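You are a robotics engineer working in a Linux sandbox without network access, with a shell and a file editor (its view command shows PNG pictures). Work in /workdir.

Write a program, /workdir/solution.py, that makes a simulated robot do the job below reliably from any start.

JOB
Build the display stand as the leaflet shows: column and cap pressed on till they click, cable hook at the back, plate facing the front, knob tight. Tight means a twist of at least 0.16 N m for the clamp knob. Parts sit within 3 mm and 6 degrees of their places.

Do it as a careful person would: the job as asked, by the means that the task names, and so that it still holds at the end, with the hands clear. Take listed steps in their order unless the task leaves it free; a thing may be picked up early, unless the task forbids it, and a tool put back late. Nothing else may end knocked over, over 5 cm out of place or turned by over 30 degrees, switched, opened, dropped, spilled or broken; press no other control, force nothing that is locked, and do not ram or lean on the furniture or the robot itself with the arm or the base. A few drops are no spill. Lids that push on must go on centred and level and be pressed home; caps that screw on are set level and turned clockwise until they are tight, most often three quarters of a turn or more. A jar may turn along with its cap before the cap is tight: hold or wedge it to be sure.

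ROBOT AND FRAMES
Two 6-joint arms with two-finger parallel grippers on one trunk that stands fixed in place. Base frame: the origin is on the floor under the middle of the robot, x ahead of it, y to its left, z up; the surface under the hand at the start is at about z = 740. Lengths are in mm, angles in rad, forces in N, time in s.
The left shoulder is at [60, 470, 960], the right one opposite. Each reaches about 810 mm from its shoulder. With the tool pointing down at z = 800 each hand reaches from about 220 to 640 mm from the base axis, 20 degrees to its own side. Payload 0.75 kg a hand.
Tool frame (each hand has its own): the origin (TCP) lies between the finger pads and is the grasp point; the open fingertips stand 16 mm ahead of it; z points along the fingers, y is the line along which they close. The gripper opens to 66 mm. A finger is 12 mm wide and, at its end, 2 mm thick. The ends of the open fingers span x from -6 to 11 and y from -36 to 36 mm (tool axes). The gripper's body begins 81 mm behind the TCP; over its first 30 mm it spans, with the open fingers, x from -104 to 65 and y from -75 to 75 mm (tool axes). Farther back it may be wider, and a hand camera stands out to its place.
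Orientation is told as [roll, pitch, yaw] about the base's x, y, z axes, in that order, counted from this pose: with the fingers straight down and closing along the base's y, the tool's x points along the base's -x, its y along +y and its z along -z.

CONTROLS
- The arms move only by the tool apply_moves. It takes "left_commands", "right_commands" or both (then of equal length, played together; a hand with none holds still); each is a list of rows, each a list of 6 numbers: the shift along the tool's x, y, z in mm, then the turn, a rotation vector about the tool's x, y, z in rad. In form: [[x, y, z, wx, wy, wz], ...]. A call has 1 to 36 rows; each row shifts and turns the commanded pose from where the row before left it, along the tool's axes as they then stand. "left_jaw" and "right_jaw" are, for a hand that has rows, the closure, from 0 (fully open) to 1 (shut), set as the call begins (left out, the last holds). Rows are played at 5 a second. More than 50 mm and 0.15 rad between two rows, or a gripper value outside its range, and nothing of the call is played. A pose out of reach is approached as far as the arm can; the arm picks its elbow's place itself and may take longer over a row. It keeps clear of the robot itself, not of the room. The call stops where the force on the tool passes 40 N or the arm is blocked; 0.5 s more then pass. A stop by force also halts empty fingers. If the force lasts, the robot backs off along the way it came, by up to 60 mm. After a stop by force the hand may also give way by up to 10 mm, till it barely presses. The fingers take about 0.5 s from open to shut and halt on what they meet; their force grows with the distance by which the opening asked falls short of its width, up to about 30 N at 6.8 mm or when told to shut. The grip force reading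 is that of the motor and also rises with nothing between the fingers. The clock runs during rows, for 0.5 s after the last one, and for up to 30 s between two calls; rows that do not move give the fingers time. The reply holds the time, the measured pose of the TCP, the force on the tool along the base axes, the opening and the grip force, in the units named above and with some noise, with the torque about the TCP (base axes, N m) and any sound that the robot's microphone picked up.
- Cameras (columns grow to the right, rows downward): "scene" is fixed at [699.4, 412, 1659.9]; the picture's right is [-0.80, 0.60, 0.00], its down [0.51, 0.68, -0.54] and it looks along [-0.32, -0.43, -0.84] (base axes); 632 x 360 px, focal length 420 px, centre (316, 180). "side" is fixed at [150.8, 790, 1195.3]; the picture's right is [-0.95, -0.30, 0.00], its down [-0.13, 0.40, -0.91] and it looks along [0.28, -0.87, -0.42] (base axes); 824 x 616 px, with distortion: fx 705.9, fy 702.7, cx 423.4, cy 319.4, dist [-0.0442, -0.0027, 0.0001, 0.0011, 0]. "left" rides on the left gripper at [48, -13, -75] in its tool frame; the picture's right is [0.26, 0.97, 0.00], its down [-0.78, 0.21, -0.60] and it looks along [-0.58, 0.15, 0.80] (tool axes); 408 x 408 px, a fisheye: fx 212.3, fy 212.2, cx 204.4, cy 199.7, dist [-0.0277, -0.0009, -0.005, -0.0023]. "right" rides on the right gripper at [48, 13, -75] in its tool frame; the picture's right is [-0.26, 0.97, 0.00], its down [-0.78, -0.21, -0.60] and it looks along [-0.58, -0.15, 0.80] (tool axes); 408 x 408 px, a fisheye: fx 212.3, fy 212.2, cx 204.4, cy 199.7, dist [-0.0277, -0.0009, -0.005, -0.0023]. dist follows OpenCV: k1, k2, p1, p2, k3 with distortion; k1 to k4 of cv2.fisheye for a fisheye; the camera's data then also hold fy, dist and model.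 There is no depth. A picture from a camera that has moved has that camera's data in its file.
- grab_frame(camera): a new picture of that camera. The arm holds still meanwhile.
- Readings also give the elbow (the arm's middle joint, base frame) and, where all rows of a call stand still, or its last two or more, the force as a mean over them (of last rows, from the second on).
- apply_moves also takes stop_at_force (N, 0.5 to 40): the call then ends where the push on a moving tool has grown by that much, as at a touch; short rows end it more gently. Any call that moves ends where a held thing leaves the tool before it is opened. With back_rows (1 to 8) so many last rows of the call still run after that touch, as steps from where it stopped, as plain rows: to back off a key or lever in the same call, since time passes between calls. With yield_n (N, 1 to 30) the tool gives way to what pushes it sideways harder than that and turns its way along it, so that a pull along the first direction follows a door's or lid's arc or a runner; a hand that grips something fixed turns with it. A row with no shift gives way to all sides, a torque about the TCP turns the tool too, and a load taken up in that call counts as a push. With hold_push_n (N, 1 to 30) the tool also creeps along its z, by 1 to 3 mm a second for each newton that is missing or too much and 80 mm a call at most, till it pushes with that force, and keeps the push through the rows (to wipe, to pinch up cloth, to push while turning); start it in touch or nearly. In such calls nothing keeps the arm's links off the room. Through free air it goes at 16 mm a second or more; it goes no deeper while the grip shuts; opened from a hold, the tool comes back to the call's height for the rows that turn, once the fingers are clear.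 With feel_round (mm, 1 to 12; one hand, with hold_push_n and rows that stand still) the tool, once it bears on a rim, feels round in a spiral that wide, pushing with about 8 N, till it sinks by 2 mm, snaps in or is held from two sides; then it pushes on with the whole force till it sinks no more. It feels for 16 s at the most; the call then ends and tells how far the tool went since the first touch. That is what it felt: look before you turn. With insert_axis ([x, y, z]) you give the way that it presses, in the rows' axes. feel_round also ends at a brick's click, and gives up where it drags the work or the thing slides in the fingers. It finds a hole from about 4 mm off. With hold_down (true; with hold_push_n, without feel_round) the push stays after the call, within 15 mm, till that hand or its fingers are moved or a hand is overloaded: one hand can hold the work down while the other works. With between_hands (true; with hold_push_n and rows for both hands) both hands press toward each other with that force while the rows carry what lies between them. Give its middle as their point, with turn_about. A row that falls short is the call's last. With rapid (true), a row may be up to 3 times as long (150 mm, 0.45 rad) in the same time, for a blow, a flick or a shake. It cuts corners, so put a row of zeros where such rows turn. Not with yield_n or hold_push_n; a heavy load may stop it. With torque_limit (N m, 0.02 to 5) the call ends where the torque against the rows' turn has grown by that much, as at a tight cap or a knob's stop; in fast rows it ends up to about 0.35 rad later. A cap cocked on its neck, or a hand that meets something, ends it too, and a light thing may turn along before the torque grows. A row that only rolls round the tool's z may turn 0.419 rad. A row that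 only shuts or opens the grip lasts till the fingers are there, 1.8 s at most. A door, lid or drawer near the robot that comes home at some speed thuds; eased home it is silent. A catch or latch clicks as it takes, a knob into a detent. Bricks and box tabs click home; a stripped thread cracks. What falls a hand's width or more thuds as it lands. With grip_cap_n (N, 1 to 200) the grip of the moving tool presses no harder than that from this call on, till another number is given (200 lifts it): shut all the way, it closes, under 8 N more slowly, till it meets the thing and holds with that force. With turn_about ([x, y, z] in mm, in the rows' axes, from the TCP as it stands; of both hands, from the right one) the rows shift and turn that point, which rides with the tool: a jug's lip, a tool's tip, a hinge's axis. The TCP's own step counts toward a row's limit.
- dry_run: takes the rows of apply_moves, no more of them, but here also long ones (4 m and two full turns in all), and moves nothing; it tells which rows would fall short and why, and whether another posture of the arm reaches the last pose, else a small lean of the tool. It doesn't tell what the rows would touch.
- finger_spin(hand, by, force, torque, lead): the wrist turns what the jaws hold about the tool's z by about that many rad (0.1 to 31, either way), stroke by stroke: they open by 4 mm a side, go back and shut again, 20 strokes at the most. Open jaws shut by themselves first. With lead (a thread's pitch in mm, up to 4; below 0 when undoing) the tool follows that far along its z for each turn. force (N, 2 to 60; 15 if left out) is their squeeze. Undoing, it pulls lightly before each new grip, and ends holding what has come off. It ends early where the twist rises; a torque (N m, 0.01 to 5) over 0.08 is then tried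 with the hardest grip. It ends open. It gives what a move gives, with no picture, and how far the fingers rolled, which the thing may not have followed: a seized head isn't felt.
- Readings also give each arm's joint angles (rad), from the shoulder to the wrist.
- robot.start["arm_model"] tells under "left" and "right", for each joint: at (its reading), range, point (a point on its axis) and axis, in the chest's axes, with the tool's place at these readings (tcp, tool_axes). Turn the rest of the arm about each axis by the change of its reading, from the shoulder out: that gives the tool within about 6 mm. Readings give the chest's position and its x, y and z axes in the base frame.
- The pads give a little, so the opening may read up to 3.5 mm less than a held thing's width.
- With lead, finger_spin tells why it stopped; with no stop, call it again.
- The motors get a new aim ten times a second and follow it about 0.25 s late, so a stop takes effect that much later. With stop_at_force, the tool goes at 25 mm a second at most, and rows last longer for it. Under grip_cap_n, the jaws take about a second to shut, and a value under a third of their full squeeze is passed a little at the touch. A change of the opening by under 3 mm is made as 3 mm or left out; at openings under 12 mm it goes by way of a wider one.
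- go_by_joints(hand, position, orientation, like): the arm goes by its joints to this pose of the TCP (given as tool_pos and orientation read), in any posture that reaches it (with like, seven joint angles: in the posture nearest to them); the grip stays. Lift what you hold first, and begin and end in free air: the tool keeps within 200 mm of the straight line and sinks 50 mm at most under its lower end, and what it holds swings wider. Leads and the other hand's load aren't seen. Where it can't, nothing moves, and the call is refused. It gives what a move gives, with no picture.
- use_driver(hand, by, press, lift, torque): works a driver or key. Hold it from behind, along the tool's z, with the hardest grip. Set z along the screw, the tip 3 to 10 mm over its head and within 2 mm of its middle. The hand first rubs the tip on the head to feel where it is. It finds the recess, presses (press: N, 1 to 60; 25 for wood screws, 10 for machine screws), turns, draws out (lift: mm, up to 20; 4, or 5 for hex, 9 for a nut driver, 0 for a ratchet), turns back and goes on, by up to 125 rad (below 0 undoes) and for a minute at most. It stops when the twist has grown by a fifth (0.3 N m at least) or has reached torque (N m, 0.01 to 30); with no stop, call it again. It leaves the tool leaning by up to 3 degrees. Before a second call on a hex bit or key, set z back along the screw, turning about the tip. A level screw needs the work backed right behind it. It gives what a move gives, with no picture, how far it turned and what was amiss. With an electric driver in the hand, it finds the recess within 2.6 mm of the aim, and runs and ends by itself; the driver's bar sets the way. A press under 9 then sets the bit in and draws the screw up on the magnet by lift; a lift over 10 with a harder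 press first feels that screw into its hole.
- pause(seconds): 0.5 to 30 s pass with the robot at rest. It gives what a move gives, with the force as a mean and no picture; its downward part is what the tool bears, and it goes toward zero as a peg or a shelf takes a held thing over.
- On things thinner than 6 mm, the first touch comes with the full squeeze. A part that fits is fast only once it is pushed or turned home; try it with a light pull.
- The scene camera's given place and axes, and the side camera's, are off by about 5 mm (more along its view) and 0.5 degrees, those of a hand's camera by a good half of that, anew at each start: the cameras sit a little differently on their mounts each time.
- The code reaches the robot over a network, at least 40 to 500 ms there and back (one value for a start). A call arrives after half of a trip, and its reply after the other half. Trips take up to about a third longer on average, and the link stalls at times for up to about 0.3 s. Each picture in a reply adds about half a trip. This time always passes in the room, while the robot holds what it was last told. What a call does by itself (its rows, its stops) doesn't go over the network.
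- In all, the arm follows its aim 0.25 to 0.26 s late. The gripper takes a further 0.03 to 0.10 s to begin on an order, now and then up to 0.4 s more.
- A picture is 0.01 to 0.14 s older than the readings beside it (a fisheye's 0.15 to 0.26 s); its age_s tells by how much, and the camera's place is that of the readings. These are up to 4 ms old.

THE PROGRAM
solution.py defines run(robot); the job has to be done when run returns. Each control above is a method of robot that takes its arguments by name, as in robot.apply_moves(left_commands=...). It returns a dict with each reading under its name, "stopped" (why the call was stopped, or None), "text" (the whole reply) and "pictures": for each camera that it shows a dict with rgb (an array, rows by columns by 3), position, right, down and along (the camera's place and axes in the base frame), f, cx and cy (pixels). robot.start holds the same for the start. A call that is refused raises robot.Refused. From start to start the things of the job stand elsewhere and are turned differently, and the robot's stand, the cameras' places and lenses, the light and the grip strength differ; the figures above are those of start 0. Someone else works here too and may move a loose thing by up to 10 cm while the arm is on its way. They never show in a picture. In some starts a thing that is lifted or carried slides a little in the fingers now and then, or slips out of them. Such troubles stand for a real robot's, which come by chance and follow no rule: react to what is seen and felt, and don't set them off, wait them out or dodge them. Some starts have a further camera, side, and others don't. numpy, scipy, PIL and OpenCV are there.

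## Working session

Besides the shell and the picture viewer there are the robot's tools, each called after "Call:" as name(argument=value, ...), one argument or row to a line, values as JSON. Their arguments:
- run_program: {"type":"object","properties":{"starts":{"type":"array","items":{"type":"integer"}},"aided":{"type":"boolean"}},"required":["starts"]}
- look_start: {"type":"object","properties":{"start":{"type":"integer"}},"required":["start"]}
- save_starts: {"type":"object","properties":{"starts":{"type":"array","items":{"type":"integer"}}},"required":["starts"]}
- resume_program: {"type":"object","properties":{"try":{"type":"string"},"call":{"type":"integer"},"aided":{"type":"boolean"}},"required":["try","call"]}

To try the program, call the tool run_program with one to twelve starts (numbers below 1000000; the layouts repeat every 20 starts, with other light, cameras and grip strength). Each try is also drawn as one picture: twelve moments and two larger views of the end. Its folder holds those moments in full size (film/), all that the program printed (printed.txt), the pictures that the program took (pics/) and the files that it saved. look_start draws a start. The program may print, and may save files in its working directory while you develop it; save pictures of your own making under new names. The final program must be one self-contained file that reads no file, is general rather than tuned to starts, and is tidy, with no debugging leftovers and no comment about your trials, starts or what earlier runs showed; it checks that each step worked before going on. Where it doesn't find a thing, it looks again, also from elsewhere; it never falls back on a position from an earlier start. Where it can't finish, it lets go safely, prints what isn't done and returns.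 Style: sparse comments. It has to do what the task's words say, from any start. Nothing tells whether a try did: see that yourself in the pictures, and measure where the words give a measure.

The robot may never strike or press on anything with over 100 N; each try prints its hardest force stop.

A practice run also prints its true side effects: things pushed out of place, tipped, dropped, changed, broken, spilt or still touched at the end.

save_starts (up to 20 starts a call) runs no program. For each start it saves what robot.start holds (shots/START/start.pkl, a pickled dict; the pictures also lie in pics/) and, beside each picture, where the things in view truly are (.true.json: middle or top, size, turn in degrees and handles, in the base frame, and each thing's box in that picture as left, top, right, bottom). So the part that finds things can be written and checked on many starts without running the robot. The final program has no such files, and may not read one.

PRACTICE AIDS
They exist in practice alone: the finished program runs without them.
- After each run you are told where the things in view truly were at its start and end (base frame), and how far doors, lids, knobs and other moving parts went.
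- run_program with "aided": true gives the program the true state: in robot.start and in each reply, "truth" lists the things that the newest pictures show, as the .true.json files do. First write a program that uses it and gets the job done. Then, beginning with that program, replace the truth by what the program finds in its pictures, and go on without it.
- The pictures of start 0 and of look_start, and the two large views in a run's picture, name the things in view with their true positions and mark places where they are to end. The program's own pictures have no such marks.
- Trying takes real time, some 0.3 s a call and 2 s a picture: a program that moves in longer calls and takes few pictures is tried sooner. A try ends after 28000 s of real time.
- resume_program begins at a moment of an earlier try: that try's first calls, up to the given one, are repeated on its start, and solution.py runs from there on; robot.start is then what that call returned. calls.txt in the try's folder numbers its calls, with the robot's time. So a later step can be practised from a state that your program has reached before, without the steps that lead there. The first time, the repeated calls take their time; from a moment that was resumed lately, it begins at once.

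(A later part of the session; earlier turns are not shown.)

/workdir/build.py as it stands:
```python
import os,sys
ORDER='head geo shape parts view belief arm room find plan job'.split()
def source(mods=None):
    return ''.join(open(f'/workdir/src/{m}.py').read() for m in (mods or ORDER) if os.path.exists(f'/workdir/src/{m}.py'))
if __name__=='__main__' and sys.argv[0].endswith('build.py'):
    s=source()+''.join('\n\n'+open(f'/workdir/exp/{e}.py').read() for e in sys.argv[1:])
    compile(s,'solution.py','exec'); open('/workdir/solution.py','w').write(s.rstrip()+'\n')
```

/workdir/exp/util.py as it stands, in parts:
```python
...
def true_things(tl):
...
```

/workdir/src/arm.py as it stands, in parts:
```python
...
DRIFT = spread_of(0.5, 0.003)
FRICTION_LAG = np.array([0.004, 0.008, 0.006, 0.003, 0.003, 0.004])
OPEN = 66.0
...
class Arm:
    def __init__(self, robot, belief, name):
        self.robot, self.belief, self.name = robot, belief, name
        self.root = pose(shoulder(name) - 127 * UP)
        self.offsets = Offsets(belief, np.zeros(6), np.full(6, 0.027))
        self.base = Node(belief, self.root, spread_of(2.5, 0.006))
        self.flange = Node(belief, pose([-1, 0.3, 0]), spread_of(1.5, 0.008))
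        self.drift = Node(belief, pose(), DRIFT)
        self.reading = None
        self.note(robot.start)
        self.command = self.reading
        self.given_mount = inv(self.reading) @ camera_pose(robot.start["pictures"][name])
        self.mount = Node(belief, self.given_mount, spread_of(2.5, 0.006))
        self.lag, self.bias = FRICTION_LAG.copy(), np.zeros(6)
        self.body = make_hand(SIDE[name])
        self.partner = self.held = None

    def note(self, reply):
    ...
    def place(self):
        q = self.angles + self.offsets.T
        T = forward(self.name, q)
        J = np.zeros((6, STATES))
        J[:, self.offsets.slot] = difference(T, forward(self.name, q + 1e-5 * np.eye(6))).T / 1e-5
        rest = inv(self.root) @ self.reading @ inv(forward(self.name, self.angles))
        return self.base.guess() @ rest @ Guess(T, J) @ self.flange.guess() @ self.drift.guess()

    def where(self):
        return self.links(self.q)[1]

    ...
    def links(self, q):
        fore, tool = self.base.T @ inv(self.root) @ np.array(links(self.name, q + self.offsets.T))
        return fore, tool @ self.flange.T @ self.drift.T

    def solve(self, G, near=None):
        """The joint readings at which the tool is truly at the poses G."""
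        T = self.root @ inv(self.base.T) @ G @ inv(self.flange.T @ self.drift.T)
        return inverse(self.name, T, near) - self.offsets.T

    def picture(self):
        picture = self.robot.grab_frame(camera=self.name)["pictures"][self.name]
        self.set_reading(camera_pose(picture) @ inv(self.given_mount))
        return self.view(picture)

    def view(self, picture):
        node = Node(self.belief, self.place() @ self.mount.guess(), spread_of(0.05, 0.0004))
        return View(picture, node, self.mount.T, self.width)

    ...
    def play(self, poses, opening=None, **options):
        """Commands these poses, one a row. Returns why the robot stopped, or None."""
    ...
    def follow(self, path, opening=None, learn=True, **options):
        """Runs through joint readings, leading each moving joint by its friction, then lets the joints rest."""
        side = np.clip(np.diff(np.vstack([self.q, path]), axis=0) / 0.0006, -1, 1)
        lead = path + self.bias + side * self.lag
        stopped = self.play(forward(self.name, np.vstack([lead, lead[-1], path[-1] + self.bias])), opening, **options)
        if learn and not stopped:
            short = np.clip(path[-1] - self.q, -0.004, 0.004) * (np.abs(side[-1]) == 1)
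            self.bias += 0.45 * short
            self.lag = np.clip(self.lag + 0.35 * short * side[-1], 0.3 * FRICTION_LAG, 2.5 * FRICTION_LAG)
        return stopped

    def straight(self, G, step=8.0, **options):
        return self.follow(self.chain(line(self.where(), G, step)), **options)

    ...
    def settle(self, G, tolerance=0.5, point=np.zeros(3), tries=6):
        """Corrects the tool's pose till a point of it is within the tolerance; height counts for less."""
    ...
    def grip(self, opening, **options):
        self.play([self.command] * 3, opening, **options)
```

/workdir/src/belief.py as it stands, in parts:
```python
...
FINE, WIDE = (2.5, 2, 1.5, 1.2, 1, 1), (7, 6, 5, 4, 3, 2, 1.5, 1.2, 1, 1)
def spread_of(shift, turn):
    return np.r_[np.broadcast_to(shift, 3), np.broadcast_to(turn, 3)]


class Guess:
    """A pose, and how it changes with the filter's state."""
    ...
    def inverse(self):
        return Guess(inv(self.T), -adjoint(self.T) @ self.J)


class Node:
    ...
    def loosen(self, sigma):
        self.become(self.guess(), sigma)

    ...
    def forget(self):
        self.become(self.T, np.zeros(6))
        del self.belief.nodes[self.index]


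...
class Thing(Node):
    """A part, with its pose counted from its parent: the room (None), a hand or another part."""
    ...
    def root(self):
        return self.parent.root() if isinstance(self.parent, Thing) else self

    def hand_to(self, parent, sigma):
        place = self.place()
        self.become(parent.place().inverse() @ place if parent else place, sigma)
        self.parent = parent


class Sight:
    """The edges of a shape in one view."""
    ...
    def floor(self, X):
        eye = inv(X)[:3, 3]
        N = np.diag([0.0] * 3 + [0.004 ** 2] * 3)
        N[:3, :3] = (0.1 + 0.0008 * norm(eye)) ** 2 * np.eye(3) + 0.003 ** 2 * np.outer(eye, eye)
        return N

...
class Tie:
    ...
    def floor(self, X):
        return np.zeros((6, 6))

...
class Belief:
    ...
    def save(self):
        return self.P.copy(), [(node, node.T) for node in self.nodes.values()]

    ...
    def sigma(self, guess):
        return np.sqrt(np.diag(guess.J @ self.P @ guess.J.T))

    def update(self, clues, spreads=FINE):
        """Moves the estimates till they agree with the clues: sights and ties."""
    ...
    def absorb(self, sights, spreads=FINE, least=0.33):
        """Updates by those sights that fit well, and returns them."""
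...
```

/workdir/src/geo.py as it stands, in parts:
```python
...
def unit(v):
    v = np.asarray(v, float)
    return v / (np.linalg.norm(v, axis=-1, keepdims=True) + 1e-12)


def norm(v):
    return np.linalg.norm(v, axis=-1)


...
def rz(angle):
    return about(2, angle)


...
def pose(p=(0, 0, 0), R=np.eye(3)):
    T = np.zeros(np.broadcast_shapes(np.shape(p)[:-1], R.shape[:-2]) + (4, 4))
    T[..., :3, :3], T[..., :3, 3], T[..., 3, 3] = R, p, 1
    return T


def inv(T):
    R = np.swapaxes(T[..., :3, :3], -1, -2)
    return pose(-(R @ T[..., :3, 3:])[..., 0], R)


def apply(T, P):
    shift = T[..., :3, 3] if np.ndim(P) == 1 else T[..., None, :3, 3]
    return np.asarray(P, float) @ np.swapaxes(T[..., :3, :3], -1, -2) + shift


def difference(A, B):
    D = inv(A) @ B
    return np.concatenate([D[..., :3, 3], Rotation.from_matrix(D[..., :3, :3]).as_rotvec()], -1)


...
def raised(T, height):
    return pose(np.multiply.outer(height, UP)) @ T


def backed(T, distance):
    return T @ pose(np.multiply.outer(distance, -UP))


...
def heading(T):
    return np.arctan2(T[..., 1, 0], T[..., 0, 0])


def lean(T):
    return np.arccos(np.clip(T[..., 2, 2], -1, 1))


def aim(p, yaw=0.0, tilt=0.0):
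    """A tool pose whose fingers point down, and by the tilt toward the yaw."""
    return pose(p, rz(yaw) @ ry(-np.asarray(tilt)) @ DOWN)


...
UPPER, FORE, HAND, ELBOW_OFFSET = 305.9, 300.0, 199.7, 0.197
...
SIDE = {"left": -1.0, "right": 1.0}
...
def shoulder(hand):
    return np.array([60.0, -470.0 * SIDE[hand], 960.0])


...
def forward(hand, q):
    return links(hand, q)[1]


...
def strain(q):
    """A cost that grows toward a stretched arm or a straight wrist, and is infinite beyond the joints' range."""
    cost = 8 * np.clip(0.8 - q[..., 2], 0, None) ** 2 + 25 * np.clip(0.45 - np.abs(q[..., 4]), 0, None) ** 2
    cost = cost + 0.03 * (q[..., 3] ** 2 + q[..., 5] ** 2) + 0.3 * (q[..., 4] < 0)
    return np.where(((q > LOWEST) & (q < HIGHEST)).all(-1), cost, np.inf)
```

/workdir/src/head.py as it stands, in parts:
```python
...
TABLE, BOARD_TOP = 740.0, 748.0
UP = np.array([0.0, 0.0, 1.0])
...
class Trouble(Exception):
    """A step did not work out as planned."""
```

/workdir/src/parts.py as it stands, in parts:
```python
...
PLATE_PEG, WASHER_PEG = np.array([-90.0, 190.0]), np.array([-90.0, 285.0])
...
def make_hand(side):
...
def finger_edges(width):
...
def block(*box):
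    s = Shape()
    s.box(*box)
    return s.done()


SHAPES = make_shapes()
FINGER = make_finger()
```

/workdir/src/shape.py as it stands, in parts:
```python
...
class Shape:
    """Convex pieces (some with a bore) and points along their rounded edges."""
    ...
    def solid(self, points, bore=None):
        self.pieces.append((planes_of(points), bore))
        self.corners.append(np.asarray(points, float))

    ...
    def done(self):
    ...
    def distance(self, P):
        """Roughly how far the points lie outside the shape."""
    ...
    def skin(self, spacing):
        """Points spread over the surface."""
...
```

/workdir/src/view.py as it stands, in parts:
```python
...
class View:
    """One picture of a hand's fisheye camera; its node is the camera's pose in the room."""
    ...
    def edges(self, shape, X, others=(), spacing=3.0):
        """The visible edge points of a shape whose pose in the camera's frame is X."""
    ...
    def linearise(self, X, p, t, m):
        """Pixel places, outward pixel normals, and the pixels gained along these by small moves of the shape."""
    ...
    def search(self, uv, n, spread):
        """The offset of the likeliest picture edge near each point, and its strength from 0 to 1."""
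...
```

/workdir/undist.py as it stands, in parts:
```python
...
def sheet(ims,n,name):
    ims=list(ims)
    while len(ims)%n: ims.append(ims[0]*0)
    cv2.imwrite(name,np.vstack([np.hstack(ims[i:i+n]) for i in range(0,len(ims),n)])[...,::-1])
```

View /workdir/pics/a.png

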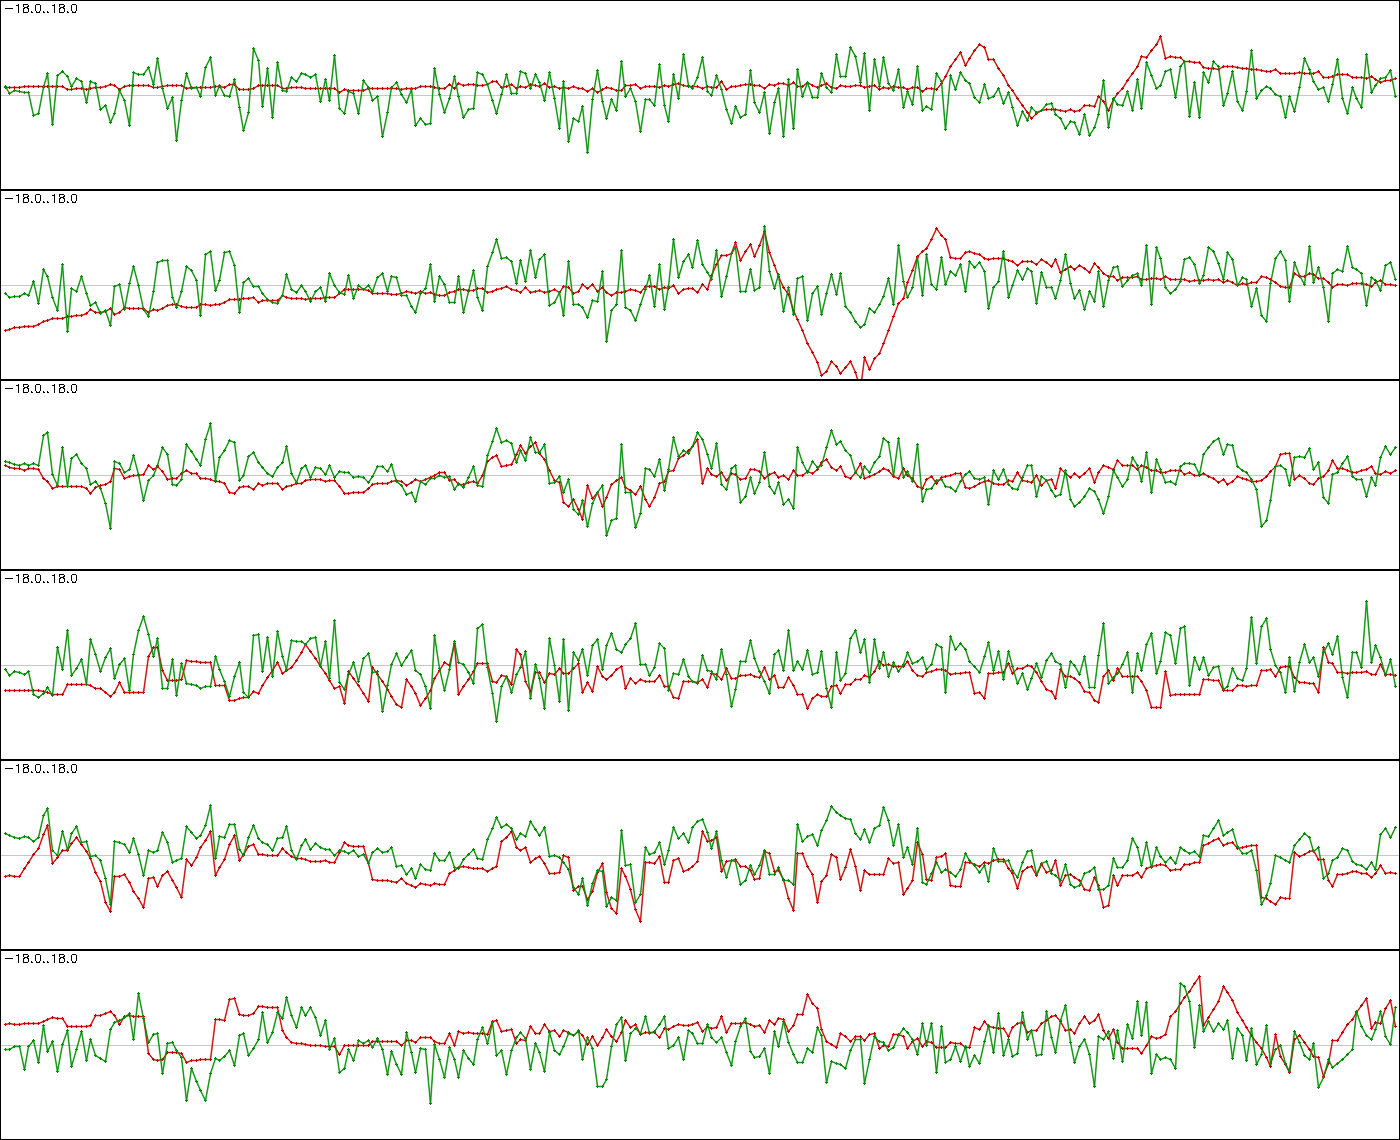

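```bash
cd /workdir && cat > src/room.py <<'E'
# Keeping clear of things

FAR = 30.0
FLOOR = block(-500, 1500, -1500, 1500, 0, TABLE)
PLATFORM = block(-200, 185, -600, 600, 700, 836)
FOREARM = block(0, FORE + 25, -32, 32, -32, 32)
JAWS = block(-25, 30, -60, 60, -80, 16)


class Cloud:
    """Points on a body, each with a margin, in small groups."""

    def __init__(self, points, margins, cell=30.0, size=16):
        group = np.unique(np.floor(points / cell), axis=0, return_inverse=True)[1].ravel()
        members = [np.flatnonzero(group == g) for g in range(group.max() + 1)]
        index = np.array([np.resize(m[i:i + size], size) for m in members for i in range(0, len(m), size)])
        self.points, self.margins = points[index], np.broadcast_to(margins, len(points))[index]
        self.centres = self.points.mean(1)
        self.radii = (norm(self.points - self.centres[:, None]) + self.margins).max(1)

    def gap(self, poses, obstacles, limit=FAR):
        """For each pose of the body, its distance from the obstacles, up to the limit."""
        best = np.full(len(poses), float(limit))
        for shape, T in obstacles:
            local = inv(T) @ poses
            outside = np.clip(np.abs(apply(local, self.centres) - shape.centre) - shape.half, 0, None)
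            i, j = np.nonzero(norm(outside) < self.radii + limit)
            if len(i):
                np.minimum.at(best, i, (shape.distance(apply(local[i], self.points[j])) - self.margins[j]).min(1))
        return best


def finger_cloud():
    fine, coarse = FINGER.skin(4), FINGER.skin(9)
    return np.r_[fine[fine[:, 2] > -10], coarse[coarse[:, 2] <= -10]]


FINGER_POINTS = finger_cloud()
FOREARM_CLOUD = Cloud(np.outer(np.arange(0, FORE + 1, 20), [1, 0, 0]), 36.0)
SKINS = {kind: shape.skin(6) for kind, shape in SHAPES.items() if kind != "board"}


def hand_cloud(arm, width, held=None, grip=None):
    """The hand with its fingers this far apart, and a kind of part that it holds at the pose grip."""
    finger = FINGER_POINTS + [0, width / 2, 0]
    points = np.r_[finger, finger * [1, -1, 1], arm.skin]
    margins = np.clip(-points[:, 2] / 16, 0, 6)
    if held:
        points, margins = np.r_[points, apply(grip, SKINS[held])], np.r_[margins, np.zeros(len(SKINS[held]))]
    return Cloud(points, margins)


def bodies(arm):
    fore, tool = arm.links(arm.q)
    return [(arm.body, tool), (JAWS, tool), (FOREARM, fore)]


class Room:
    def __init__(self):
        self.things, self.fixtures = [], []
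        self.random = np.random.default_rng(0)

    def obstacles(self, arm, skip=(), partner=True):
        things = [(t.shape, t.where()) for t in self.things if t not in skip and t.root().parent is not arm]
        return [(FLOOR, pose()), (PLATFORM, pose())] + self.fixtures + things + (bodies(arm.partner) if partner else [])

    def gap(self, arm, q, cloud, obstacles, limit=FAR):
        fore, tool = arm.links(q)
        return np.minimum(cloud.gap(tool, obstacles, limit), FOREARM_CLOUD.gap(fore, obstacles, limit))

    def route(self, arm, goal, cloud, margin=20.0):
        """Joint readings, a row apart, that lead to the goal through free air."""
        obstacles = self.obstacles(arm)
        ends = np.array([arm.q, goal])
        tools = arm.links(ends)[1]
        room_at_ends = self.gap(arm, ends, cloud, obstacles)
        known = {}

        def free(i, j):
            if (i, j) not in known:
                path = joint_line(arm.name, stops[i], stops[j], 14, 0.1)
                away = [norm(difference(T, arm.links(path)[1]) * spread_of(1, 100)) for T in tools]
                need = np.minimum(margin, np.min(room_at_ends[:, None] - 1 + 0.2 * np.array(away), 0))
                known[i, j] = (self.gap(arm, path, cloud, obstacles) >= need).all()
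            return known[i, j]

        stops = list(ends)
        for extra in (0, 10, 30, 60):
            while len(stops) < 2 + extra:
                share = self.random.choice([0, 1, self.random.random()])
                T = forward(arm.name, ends[0] + share * (ends[1] - ends[0]))
                T[:3, 3] += self.random.normal(size=3) * extra + UP * self.random.uniform(20, 200)
                T[:2, 3] += unit((shoulder(arm.name) - T[:3, 3])[:2]) * self.random.uniform(0, 120)
                q = inverse(arm.name, T, ends[0] + share * (ends[1] - ends[0]))
                if np.isfinite(strain(q)):
                    stops.append(q)
            length = norm((np.array(stops)[:, None] - stops) * [1, 1, 1, 0.5, 0.5, 0.3]) + 0.05
            ways = [(0, 1)] + [(0, i, 1) for i in range(2, len(stops))]
            ways += [(0, i, j, 1) for i, j in itertools.permutations(range(2, len(stops)), 2)]
            for way in sorted(ways, key=lambda w: length[w[:-1], w[1:]].sum()):
                legs = sorted(zip(way, way[1:]), key=lambda leg: min(leg))
                if all(known.get(leg, True) for leg in legs) and all(free(*leg) for leg in legs):
                    return np.concatenate([joint_line(arm.name, stops[i], stops[j]) for i, j in zip(way, way[1:])])
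        raise Trouble(f"no free way for the {arm.name} arm")

    def travel(self, arm, goal, opening=None):
        held = arm.held
        width = arm.width if opening is None else max(opening, arm.width)
        path = self.route(arm, goal, hand_cloud(arm, width, held and held.kind, held and held.T))
        eased = np.vstack([(arm.q + path[0]) / 2, path[:-1], (3 * path[-1] + np.vstack([arm.q, path])[-2]) / 4, goal])
        stopped = arm.follow(eased, opening, learn=False)
        if stopped:
            raise Trouble(f"the {arm.name} arm was stopped: {stopped}")


def joint_line(hand, a, b, step=26.0, turn=0.12):
    T = forward(hand, a + np.linspace(0, 1, 9)[:, None] * (b - a))
    d = difference(T[:-1], T[1:])
    count = int(8 * max(norm(d[:, :3]).max() / step, norm(d[:, 3:]).max() / turn, np.abs(b - a).max() / 8 / 0.15)) + 1
    return a + np.linspace(0, 1, count + 1)[1:, None] * (b - a)


E
python3 - <<'E'
s=open('/workdir/src/arm.py').read()
s=s.replace("        self.body = make_hand(SIDE[name])\n","        self.body = make_hand(SIDE[name])\n        self.skin = self.body.skin(12)\n")
s=s.replace("""            self.bias += 0.45 * short
            self.lag = np.clip(self.lag + 0.35 * short * side[-1], 0.3 * FRICTION_LAG, 2.5 * FRICTION_LAG)
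""","""            short[3:] = 0
            self.bias += 0.25 * short
            self.lag = np.clip(self.lag + 0.2 * short * side[-1], 0.3 * FRICTION_LAG, 2.5 * FRICTION_LAG)
""").replace("FRICTION_LAG = np.array([0.004, 0.008, 0.006, 0.003, 0.003, 0.004])","FRICTION_LAG = np.array([0.0045, 0.011, 0.006, 0.002, 0.002, 0.003])")
open('/workdir/src/arm.py','w').write(s)
E
cat > exp/aid.py <<'E'
LOG=[]
def overlay(view,items,scale=2,gamma=0.7):
    im=cv2.resize((255*(view.rgb/255.)**gamma).astype(np.uint8),None,fx=scale,fy=scale,interpolation=cv2.INTER_CUBIC)
    for shape,X,others in items:
        p,t,m,w,c=view.edges(shape,X,others)
        if not len(p): continue
        uv,n,J=view.linearise(X,p,t,m); o,st=view.search(uv,n,1)
        for q,a,b in zip(uv,o,st):
            cv2.circle(im,tuple(((q+0.5)*scale*16-8).astype(int)),12,(0,255,0) if abs(a)<0.8 and b>0.3 else (255,0,255),-1,cv2.LINE_AA,4)
    return im
def snap(view,things,tag):
    im=overlay(view,[(t.shape,inv(view.node.T)@t.where(),[(o.shape,o.where()) for o in things if o is not t]) for t in things])
    LOG.append(tag); cv2.imwrite(f'v{len(LOG):03d}_{tag}.jpg',im[...,::-1])
def fmt(T): return f'({T[0,3]:.1f},{T[1,3]:.1f},{T[2,3]:.1f} y{np.degrees(heading(T)):.1f} t{np.degrees(lean(T)):.1f})'
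class Lab:
    def __init__(s,robot):
        s.robot=robot; s.b=Belief(); s.room=Room()
        s.L,s.R=[Arm(robot,s.b,h) for h in SIDE]; s.L.partner,s.R.partner=s.R,s.L
        s.t={}
        tl=list(robot.start['truth'])
        for n,T,tilt in true_things(tl):
            t=Thing(s.b,n,T,spread_of([.7,.7,.2],[.001,.001,.01]) if not tilt and n not in('plate','washer') else spread_of(2,.05))
            s.t[n if n not in s.t else n+'2']=t; s.room.things.append(t)
        bx=s.t['board'].T[0,3]; w=Shape(); w.solid([[bx+165+x,y,z] for y in(-600,600) for x,z in((0,740),(135,1010),(300,740),(300,1010))]); s.room.fixtures.append((w.done(),pose()))
        s.room.fixtures.append((block(-5,5,-5,5,0,60),s.t['board'].T@pose([*PLATE_PEG,0])))
        s.room.fixtures.append((block(-5,5,-5,5,0,8),s.t['board'].T@pose([*WASHER_PEG,0])))
        print(list(s.t))
        for a in (s.L,s.R):
            v=View(robot.start['pictures'][a.name],a.mount,pose(),a.width); e=finger_edges(a.width)
            si=Sight(v,e,lambda:Guess(pose())); s.b.update([si],WIDE); print('mount',a.name,si.score,difference(a.given_mount,a.mount.T))
    def look(s,a,tag,spreads=FINE,only=None,show=True):
        v=a.picture(); v.screens=bodies(a.partner)
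        T=s.room.things; S=[Sight(v,t.shape,t.place,[o for o in T if o is not t]) for t in (only or T)]
        good=s.b.absorb(S,spreads)
        if show: print(tag,' '.join(f"{x.place.__self__.kind}:{x.score:.2f}/{x.count:.0f}{'' if x in good else '!'}" for x in S if x.count>8))
        snap(v,T,tag); v.node.forget(); return v
    def survey(s):
        for a in (s.L,s.R):
            g=SIDE[a.name]
            for i,G in enumerate((aim([330,-150*g,1030],0,-0.2),aim([330,-300*g,1000],0,-0.3),aim([380,-120*g,1000],0.8*g,-0.2),aim([400,-130*g,930],0.5*g,0.3),aim([330,-280*g,950],-0.5*g,0.0))):
                s.room.travel(a,a.solve(G))
                if i==0:
                    v=a.picture(); si=[Sight(v,t.shape,t.place,[o for o in s.room.things if o is not t]) for t in (s.t['board'],s.t['foot'])]
                    sv=s.b.save(); s.b.update(si,(16,14,12,10,8,6,4,3,2,1.5,1,1)); print('first',[x.score for x in si]); v.node.forget()
                s.look(a,'survey',WIDE if i<2 else FINE)
            print(a.name,'offsets',np.degrees(a.offsets.T),s.b.sigma(a.place()))
E
cat > exp/e6.py <<'E'
def pad(point,yaw,tilt): return aim(point,yaw,tilt)@pose([-3,0,-10])
def run(robot):
    s=Lab(robot); s.survey(); L,R,t=s.L,s.R,s.t
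    foot=t['foot']; a=R
    for k in range(4):
        G=foot.where()@pad([0,0,32],k*np.pi/2,0.15); print(k,strain(a.solve(G)))
    G=min((foot.where()@pad([0,0,32],k*np.pi/2,0.15) for k in range(4)),key=lambda G:strain(a.solve(G)))
    g=inv(foot.where())@G
    s.room.travel(a,a.solve(raised(G,60)),50); s.look(a,'pre')
    G=foot.where()@g; a.settle(raised(G,40),1); a.straight(G); print('settle',a.settle(G,1)); s.look(a,'at')
    a.grip(0); print('grip',a.width,a.squeeze,a.force)
    foot.hand_to(a,spread_of(1,0.02)); a.held=foot; s.look(a,'held'); print(fmt(foot.where()))
    for i in range(5):
        a.play([raised(a.command,5)]*3); print('lift',a.where()[:3,3]-G[:3,3],a.force,a.reply['right_moment'],a.width)
        foot.loosen(spread_of(.5,0.02)); s.look(a,'lift',show=False); print(fmt(foot.where()))
    a.play([raised(a.command,-12),raised(a.command,-25)]); foot.loosen(spread_of(.5,0.03)); s.look(a,'down'); print(fmt(foot.where()))
    goal=pose([400,0,748],rz(np.radians(-100)))
    for goal in (pose([430,-30,748],rz(np.radians(-60))),pose([390,0,748],rz(np.radians(-100)))):
        a.straight(goal@g); print('drag',a.force,a.reply['right_moment'],a.width,difference(goal@g,a.where())); foot.loosen(spread_of(.5,0.03)); s.look(a,'drag'); print(fmt(foot.where()))
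    a.follow(a.q[None]); a.grip(50); foot.hand_to(None,spread_of(1,0.02)); a.held=None
    a.straight(raised(a.where(),60)); s.look(a,'free'); print(fmt(foot.where()))
    s.room.travel(a,a.solve(aim([330,-280,1000],0,0)))
E
python3 build.py util aid e6
```

```text
(no output)
```

Call:
run_program(
  starts=[0],
  aided=true,
)

```text
start 0: the program ran to its end; ended at 93 s after 57 calls; force stops 0; side effects: none; picture: runs/009_start0/film.png
truly, at the start (base frame, mm): display stand foot middle [402.0, -68.0, 776.0], turned -7.0 degrees; column boot middle [535.0, 130.0, 758.0], turned -90.0 degrees; cable clip middle [433.0, 117.0, 755.0], turned -69.0 degrees; height spacer middle [416.0, 352.0, 757.0], turned 164.0 degrees; height spacer middle [306.0, 333.0, 757.0], turned -41.0 degrees; stand arm middle [398.0, -435.0, 779.0], turned -146.0 degrees; swivel washer middle [535.0, -325.0, 758.0], turned -90.0 degrees; mounting plate middle [512.0, -230.0, 799.0], turned -90.0 degrees; stand column middle [540.0, 230.0, 848.0], turned -90.0 degrees; clamp knob middle [437.0, -308.0, 756.0], turned 61.0 degrees; column cap middle [356.0, 153.0, 757.0], turned 5.0 degrees; cream parts board middle [445.0, -40.0, 774.0], turned -90.0 degrees; display stand leaflet middle [715.0, -40.0, 873.0], turned -90.0 degrees
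truly, at the end (base frame, mm): display stand foot middle [401.0, -74.0, 776.0], turned -1.0 degrees; column boot middle [535.0, 130.0, 758.0], turned -90.0 degrees; cable clip middle [433.0, 117.0, 755.0], turned -69.0 degrees; height spacer middle [416.0, 352.0, 757.0], turned 164.0 degrees; height spacer middle [306.0, 333.0, 757.0], turned -41.0 degrees; stand arm middle [398.0, -435.0, 779.0], turned -146.0 degrees; swivel washer middle [535.0, -325.0, 758.0], turned -90.0 degrees; mounting plate middle [512.0, -230.0, 799.0], turned -90.0 degrees; stand column middle [540.0, 230.0, 848.0], turned -90.0 degrees; clamp knob middle [437.0, -308.0, 756.0], turned 61.0 degrees; column cap middle [356.0, 153.0, 757.0], turned 5.0 degrees; cream parts board middle [445.0, -40.0, 774.0], turned -90.0 degrees; orange cloth middle [654.0, 427.0, 766.0], its own corners [[540.0, 469.0, 741.0], [680.0, 443.0, 741.0], [796.0, 349.0, 741.0], [598.0, 468.0, 800.0]], 19% lying open
.80/115 spacer:0.76/176 cap:0.89/36 board:0.95/198
left offsets [-0.69  0.12 -0.15  2.2  -0.23  1.49] [0.77 0.65 0.75 0.   0.   0.  ]
first [np.float64(0.9345210294905597), np.float64(0.8867763170894069)]
survey foot:0.89/102 clip:0.66/33 arm:0.70/67 washer:0.55/26 plate:0.74/150 knob:0.73/24 cap:0.81/26 board:0.94/419
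survey foot:0.75/78 clip:0.46/10 arm:0.66/109 washer:0.57/29 plate:0.75/123 knob:0.69/41 board:0.94/317
survey foot:0.83/151 boot:0.62/70 clip:0.55/30 arm:0.73/128 washer:0.61/25 plate:0.72/129 column:0.69/121 knob:0.77/30 board:0.94/402
survey foot:0.78/224 clip:0.66/80 spacer:0.68/9 washer:0.49/24 plate:0.76/211 knob:0.78/42 cap:0.79/36 board:0.94/315
survey foot:0.81/50 arm:0.70/180 washer:0.57/38 plate:0.83/20 knob:0.75/41 board:0.93/254
right offsets [-0.24  0.12  0.04 -0.4   1.3  -1.11] [0.77 0.72 0.8  0.   0.   0.  ]
0 inf
1 0.04144732986103899
2 0.01009272666504255
3 0.30198932984399135
pre foot:0.75/115 boot:0.54/48 clip:0.71/152 spacer:0.68/77 column:0.75/98 cap:0.77/14 board:0.92/188
settle 3.170439502611788
at foot:0.40/111 boot:0.65/71 clip:0.74/150 spacer:0.71/77 column:0.75/72 cap:0.75/17 board:0.90/135
grip 29.0 30.3 [-0.24  0.44 -0.37]
held foot:0.60/95 boot:0.55/17 clip:0.74/127 spacer:0.69/47 column:0.74/72 board:0.91/98
(408.6,-13.2,747.6 y-97.2 t0.5)
lift [-0.66 -2.34 -3.3 ] [ 1.    1.62 -4.17] [0.36, -0.24, 0.07] 29.0
(408.4,-13.4,747.5 y-96.7 t0.8)
lift [-2.15 -2.94 -3.17] [ 2.44  2.66 -6.04] [0.31, -0.24, 0.3] 29.0
(406.4,-14.0,747.7 y-96.1 t0.9)
lift [-3.2  -3.56 -3.01] [ 4.19  5.16 -7.5 ] [0.34, -0.25, 0.32] 29.0
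(405.3,-14.8,747.8 y-95.9 t0.9)
lift [-5.   -4.45 -2.48] [ 4.1   5.96 -8.07] [0.31, -0.35, 0.44] 29.0
(403.4,-15.7,748.2 y-95.3 t1.0)
lift [-6.31 -4.95 -1.95] [ 3.8   5.36 -9.04] [0.32, -0.28, 0.51] 29.0
(401.9,-16.3,748.8 y-95.0 t1.0)
down foot:0.64/101 boot:0.57/10 clip:0.73/141 spacer:0.73/56 column:0.74/53 board:0.91/100
(403.9,-14.8,747.4 y-95.7 t0.9)
drag [-9.3  0.6  0.4] [0.01, -0.21, -0.94] 39.6 [-25.51  15.9    7.66  -0.04  -0.01  -0.  ]
drag foot:0.08/112! clip:0.71/42 spacer:0.51/12 spacer:0.75/72 cap:0.75/55 board:0.85/137
(399.3,-12.0,747.0 y-58.5 t3.0)
drag [ 6.1  0.9 -3.3] [0.1, 0.41, 0.76] 30.7 [  7.5  -13.16   1.93   0.01   0.01  -0.01]
drag foot:0.18/105! boot:0.58/20 clip:0.77/136 spacer:0.72/44 column:0.72/72 board:0.91/103
(402.4,-6.4,747.1 y-98.6 t0.6)
free foot:0.17/132! boot:0.56/45 clip:0.73/155 spacer:0.66/77 column:0.75/97 cap:0.75/16 board:0.93/178
(400.7,-9.1,747.2 y-98.6 t0.1)
```

```bash
cd /workdir && cat > show.py <<'E'
import sys,glob,cv2,numpy as np
from undist import sheet
d=sorted(glob.glob(f'runs/{sys.argv[1]}*'))[0]; F=sorted(glob.glob(d+'/v*.jpg'))
if len(sys.argv)==2: print(' '.join(f.split('/')[-1][1:-4] for f in F)); sys.exit()
ims=[]
for a in sys.argv[2:]:
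    f=[x for x in F if x.split('/')[-1].startswith('v%03d'%int(a))][0]; im=cv2.imread(f)[...,::-1].copy()
    cv2.putText(im,f.split('/')[-1][1:-4],(5,20),0,0.6,(255,255,0),2); ims.append(im)
n=1 if len(ims)==1 else 2 if len(ims)<=4 else 3
if len(ims)>2: ims=[cv2.resize(i,None,fx=.8 if n==2 else .6,fy=.8 if n==2 else .6,interpolation=cv2.INTER_AREA) for i in ims]
sheet(ims,n,'pics/a.png')
E
python3 show.py 009; python3 show.py 009 8 11 13 21; head -20 runs/009_start0/printed.txt
```

```text
001_survey 002_survey 003_survey 004_survey 005_survey 006_survey 007_survey 008_survey 009_survey 010_survey 011_pre 012_at 013_held 014_lift 015_lift 016_lift 017_lift 018_lift 019_down 020_drag 021_drag 022_free
['foot', 'boot', 'clip', 'spacer', 'spacer2', 'arm', 'washer', 'plate', 'column', 'knob', 'cap', 'board']
mount left 0.9387193466415065 [-1.25 -2.28  1.31 -0.    0.01 -0.  ]
mount right 0.9319773055436213 [ 0.86  0.22  0.12 -0.    0.    0.  ]
first [np.float64(0.9483329133946183), np.float64(0.8140223783807804)]
survey foot:0.82/35 boot:0.63/89 clip:0.72/136 spacer:0.81/85 plate:0.69/9 column:0.69/169 knob:0.47/9 cap:0.87/36 board:0.95/397
survey foot:0.77/42 spacer:0.78/118 spacer:0.76/119 column:0.68/169 cap:0.83/21 board:0.93/278
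survey foot:0.88/97 boot:0.64/115 clip:0.69/137 spacer:0.85/82 spacer:0.87/114 plate:0.77/41 column:0.81/127 cap:0.88/32 board:0.95/383
survey foot:0.85/135 boot:0.72/112 clip:0.79/209 spacer:0.79/54 column:0.80/97 knob:0.67/17 cap:0.92/53 board:0.94/263
survey foot:0.82/17 boot:0.62/56 clip:0.80/111 spacer:0.80/115 spacer:0.76/176 cap:0.89/36 board:0.95/198
left offsets [-0.69  0.12 -0.15  2.2  -0.23  1.49] [0.77 0.65 0.75 0.   0.   0.  ]
first [np.float64(0.9345210294905597), np.float64(0.8867763170894069)]
survey foot:0.89/102 clip:0.66/33 arm:0.70/67 washer:0.55/26 plate:0.74/150 knob:0.73/24 cap:0.81/26 board:0.94/419
survey foot:0.75/78 clip:0.46/10 arm:0.66/109 washer:0.57/29 plate:0.75/123 knob:0.69/41 board:0.94/317
survey foot:0.83/151 boot:0.62/70 clip:0.55/30 arm:0.73/128 washer:0.61/25 plate:0.72/129 column:0.69/121 knob:0.77/30 board:0.94/402
survey foot:0.78/224 clip:0.66/80 spacer:0.68/9 washer:0.49/24 plate:0.76/211 knob:0.78/42 cap:0.79/36 board:0.94/315
survey foot:0.81/50 arm:0.70/180 washer:0.57/38 plate:0.83/20 knob:0.75/41 board:0.93/254
right offsets [-0.24  0.12  0.04 -0.4   1.3  -1.11] [0.77 0.72 0.8  0.   0.   0.  ]
0 inf
1 0.04144732986103899
2 0.01009272666504255
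```

View /workdir/pics/a.png

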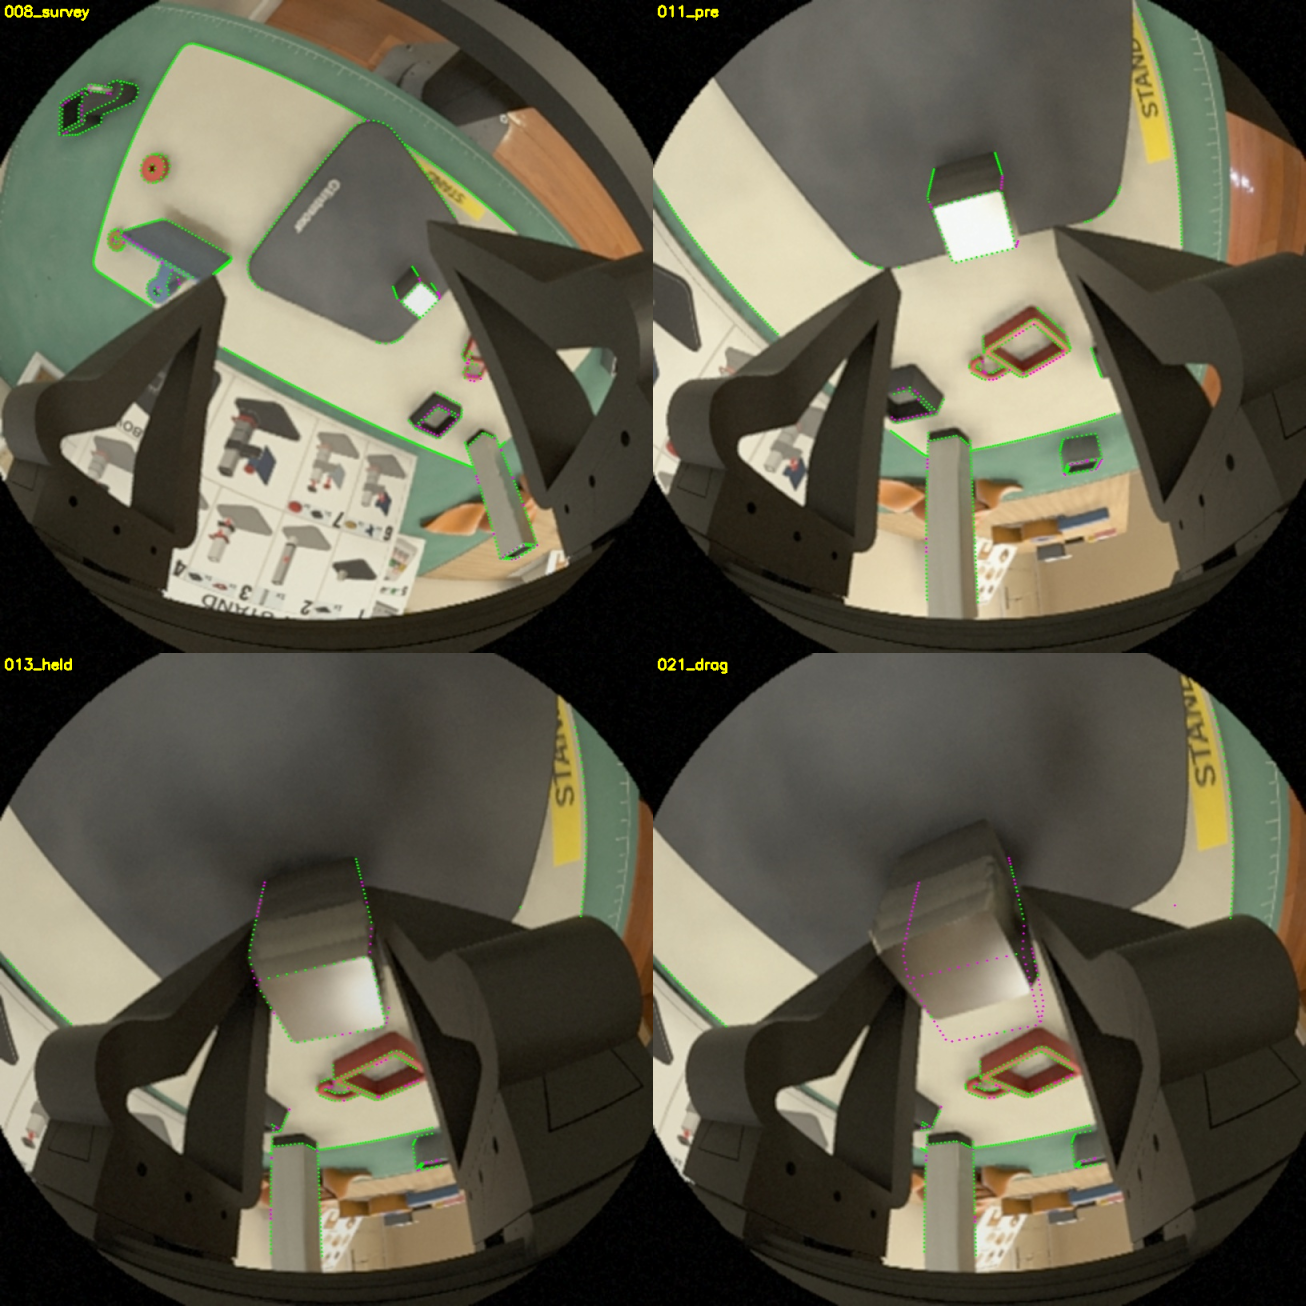

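```bash
cd /workdir && cat > exp/e7.py <<'E'
def pad(point,yaw,tilt): return aim(point,yaw,tilt)@pose([-3,0,-10])
def run(robot):
    s=Lab(robot); s.survey(); L,R,t=s.L,s.R,s.t
    foot=t['foot']; a=R; out=[]
    G=min((foot.where()@pad([0,0,28],k*np.pi/2,0.45) for k in (0,2)),key=lambda G:strain(a.solve(G)))
    g=inv(foot.where())@G
    s.room.travel(a,a.solve(raised(G,60)),50); s.look(a,'pre')
    G=foot.where()@g; a.settle(raised(G,40),1); a.straight(G); print('settle',a.settle(G,1),G[:3,3]-a.where()[:3,3]); s.look(a,'at')
    a.grip(0); print('grip',a.width,a.squeeze,a.force)
    foot.hand_to(a,spread_of(1,0.02)); a.held=foot; s.look(a,'held'); print(fmt(foot.where()))
    def cmd(qc,tag):
        a.play(forward(a.name,np.array([qc]*3))); out.append((tag,qc,a.q,a.force,a.reply['right_moment'],a.width,a.where()))
    q0=a.q
    for j in range(6):
        for d in (0.03,-0.03,0):
            qc=q0.copy(); qc[j]+=d; cmd(qc,'k')
    G0=a.where(); print('moved',G0[:3,3]-G[:3,3])
    for i in range(1,15):
        goal=pose([-10*i,0,0])@G0; goal[:3,3]=a.where()[:3,3]+[-8,0,0]; goal[1:3,3]=G0[1:3,3]
        qc=inverse(a.name,a.command,a.q); cmd(qc+a.solve(goal,a.q)-a.q,'push')
        print(i,a.where()[:3,3]-G0[:3,3],a.force,a.reply['right_moment'],a.width,(out[-1][1]-a.q)*1e3)
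        if i%3==0: foot.loosen(spread_of(1,0.03)); s.look(a,'push',WIDE,show=False); print(fmt(foot.where()))
    a.follow(a.q[None]); a.follow(a.q[None]); a.grip(50); foot.hand_to(None,spread_of(1,0.02)); a.held=None
    a.straight(backed(a.where(),60)); s.look(a,'free',WIDE); print(fmt(foot.where()))
    s.room.travel(a,a.solve(aim([330,-280,1000],0,0)))
    pickle.dump(out,open('log.pkl','wb'))
E
python3 build.py util aid e7
```

```text
(no output)
```

Call:
run_program(
  starts=[15],
  aided=true,
)

```text
start 15: the program ran to its end; ended at 115 s after 77 calls; force stops 0; side effects: none; picture: runs/010_start15/film.png
truly, at the start (base frame, mm): display stand foot middle [445.0, -40.0, 776.0], turned -90.0 degrees; column boot middle [557.0, 134.0, 758.0], turned 38.0 degrees; cable clip middle [455.0, 203.0, 755.0], turned 110.0 degrees; height spacer middle [319.0, 328.0, 757.0], turned -60.0 degrees; height spacer middle [413.0, 302.0, 762.0], turned 28.0 degrees; stand arm middle [343.0, -321.0, 787.0], turned 173.0 degrees; swivel washer middle [535.0, -325.0, 758.0], turned -90.0 degrees; mounting plate middle [512.0, -230.0, 799.0], turned -90.0 degrees; stand column middle [540.0, 230.0, 848.0], turned -90.0 degrees; clamp knob middle [438.0, -303.0, 756.0], turned -18.0 degrees; column cap middle [345.0, 130.0, 757.0], turned -90.0 degrees; cream parts board middle [445.0, -40.0, 774.0], turned -90.0 degrees; display stand leaflet middle [717.0, -31.0, 873.0], turned -90.0 degrees
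truly, at the end (base frame, mm): display stand foot middle [371.0, -32.0, 776.0], turned -88.0 degrees; column boot middle [556.0, 134.0, 758.0], turned 38.0 degrees; cable clip middle [454.0, 203.0, 755.0], turned 110.0 degrees; height spacer middle [319.0, 328.0, 757.0], turned -60.0 degrees; height spacer middle [412.0, 302.0, 762.0], turned 28.0 degrees; stand arm middle [342.0, -321.0, 787.0], turned 173.0 degrees; swivel washer middle [535.0, -325.0, 758.0], turned -90.0 degrees; mounting plate middle [512.0, -230.0, 799.0], turned -90.0 degrees; stand column middle [539.0, 230.0, 848.0], turned -90.0 degrees; clamp knob middle [438.0, -303.0, 756.0], turned -18.0 degrees; column cap middle [344.0, 130.0, 757.0], turned -90.0 degrees; cream parts board middle [444.0, -40.0, 774.0], turned -90.0 degrees; orange cloth middle [654.0, 427.0, 766.0], its own corners [[540.0, 469.0, 741.0], [680.0, 443.0, 741.0], [796.0, 349.0, 741.0], [598.0, 468.0, 800.0]], 19% lying open
2/175 washer:0.57/26 plate:0.65/119 column:0.46/121 knob:0.71/32 board:0.91/396
survey foot:0.77/257 clip:0.46/23 arm:0.78/29 washer:0.46/24 plate:0.69/212 knob:0.67/41 cap:0.81/35 board:0.93/312
survey foot:0.71/95 arm:0.64/280 washer:0.54/38 plate:0.81/21 knob:0.71/41 board:0.91/271
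right offsets [ 0.52 -0.36  0.72 -0.63 -2.3   1.71] [0.77 0.69 0.84 0.   0.   0.  ]
pre foot:0.42/99 boot:0.53/141 plate:0.55/164 board:0.89/135
settle 0.4041088844305514 [0.34 0.02 0.44]
at foot:0.61/146 plate:0.51/63 board:0.78/15
grip 28.9 33.4 [-1.91 -2.92  0.15]
held foot:0.70/149 boot:0.60/33 plate:0.51/86 board:0.50/9
(500.1,-40.0,748.1 y179.3 t0.5)
moved [ 0.24  0.24 -0.58]
1 [-0.55 -0.6  -0.04] [9.88 9.16 0.72] [-0.46, 0.03, -0.21] 28.9 [  9.19 -10.95  18.38   7.81   7.19   4.58]
2 [-2.8  -2.75 -0.18] [14.53 12.25 -0.08] [-0.07, -0.3, -0.15] 28.9 [19.52 -9.81 12.42 13.65 26.33  0.62]
3 [-5.88 -6.09  0.11] [12.42  7.78 -0.14] [0.42, -0.38, -0.21] 28.9 [ 31.57  -9.58  12.64  14.43  21.36 -11.3 ]
(494.1,-45.9,748.4 y177.4 t0.8)
4 [-6.3  -6.41  0.1 ] [16.27  9.9   0.22] [0.46, 0.0, -0.45] 28.9 [ 48.18 -16.02  25.96   9.18  12.39 -12.75]
5 [-8.25 -7.48  0.28] [17.01  8.65 -0.33] [0.35, -0.03, -0.62] 29.2 [ 62.83 -14.74  24.41  11.59   7.86 -15.87]
6 [-10.11  -7.78   0.19] [17.93  6.17  0.06] [0.26, -0.12, -0.62] 29.2 [ 78.68 -10.    15.31  13.77  11.62 -14.57]
(490.6,-47.5,748.5 y177.2 t0.7)
7 [-10.94  -7.62   0.35] [16.99  2.2  -0.26] [0.49, -0.06, -0.4] 29.2 [ 95.05 -10.37  16.06  15.04   9.46  -9.86]
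8 [-17.41  -4.99   0.16] [13.9  -2.87  0.07] [0.54, -0.15, -0.27] 29.2 [ 99.31  -8.89  13.56  22.72  -3.24 -10.07]
9 [-19.74  -4.18   0.29] [18.17  1.16  0.1 ] [-0.1, -0.02, -0.25] 29.2 [109.82 -11.81  19.2   27.32  -5.76  -1.73]
(481.5,-44.1,748.6 y178.5 t0.8)
10 [-24.74  -2.68   0.34] [17.76 -1.57 -0.19] [0.39, -0.16, -0.03] 29.2 [115.19 -12.78  20.28  31.66  -6.62  -2.04]
11 [-31.33  -0.86  -0.07] [18.16 -1.77  0.21] [0.33, -0.18, -0.09] 28.9 [116.92 -10.01  12.09  40.56   4.5   -5.37]
12 [-41.13   1.27   0.12] [17.72 -0.83  0.6 ] [0.07, 0.02, -0.31] 29.2 [113.75 -12.67  19.65  34.01  -6.01  -3.34]
(459.8,-38.6,748.5 y178.7 t0.9)
13 [-61.52   9.42   0.26] [14.82  0.33  0.72] [0.02, 0.19, -0.02] 28.9 [88.43 -9.86 15.16 28.02 -4.97  0.95]
14 [-75.98   8.23   0.08] [15.41  5.63  0.2 ] [-0.37, 0.04, -0.14] 28.9 [ 73.26 -10.19  16.05  23.54   6.64  13.18]
free foot:0.50/115 clip:0.53/63 plate:0.78/55 column:0.65/13 knob:0.59/41 board:0.87/93
(425.1,-31.0,748.8 y-179.5 t0.8)
```

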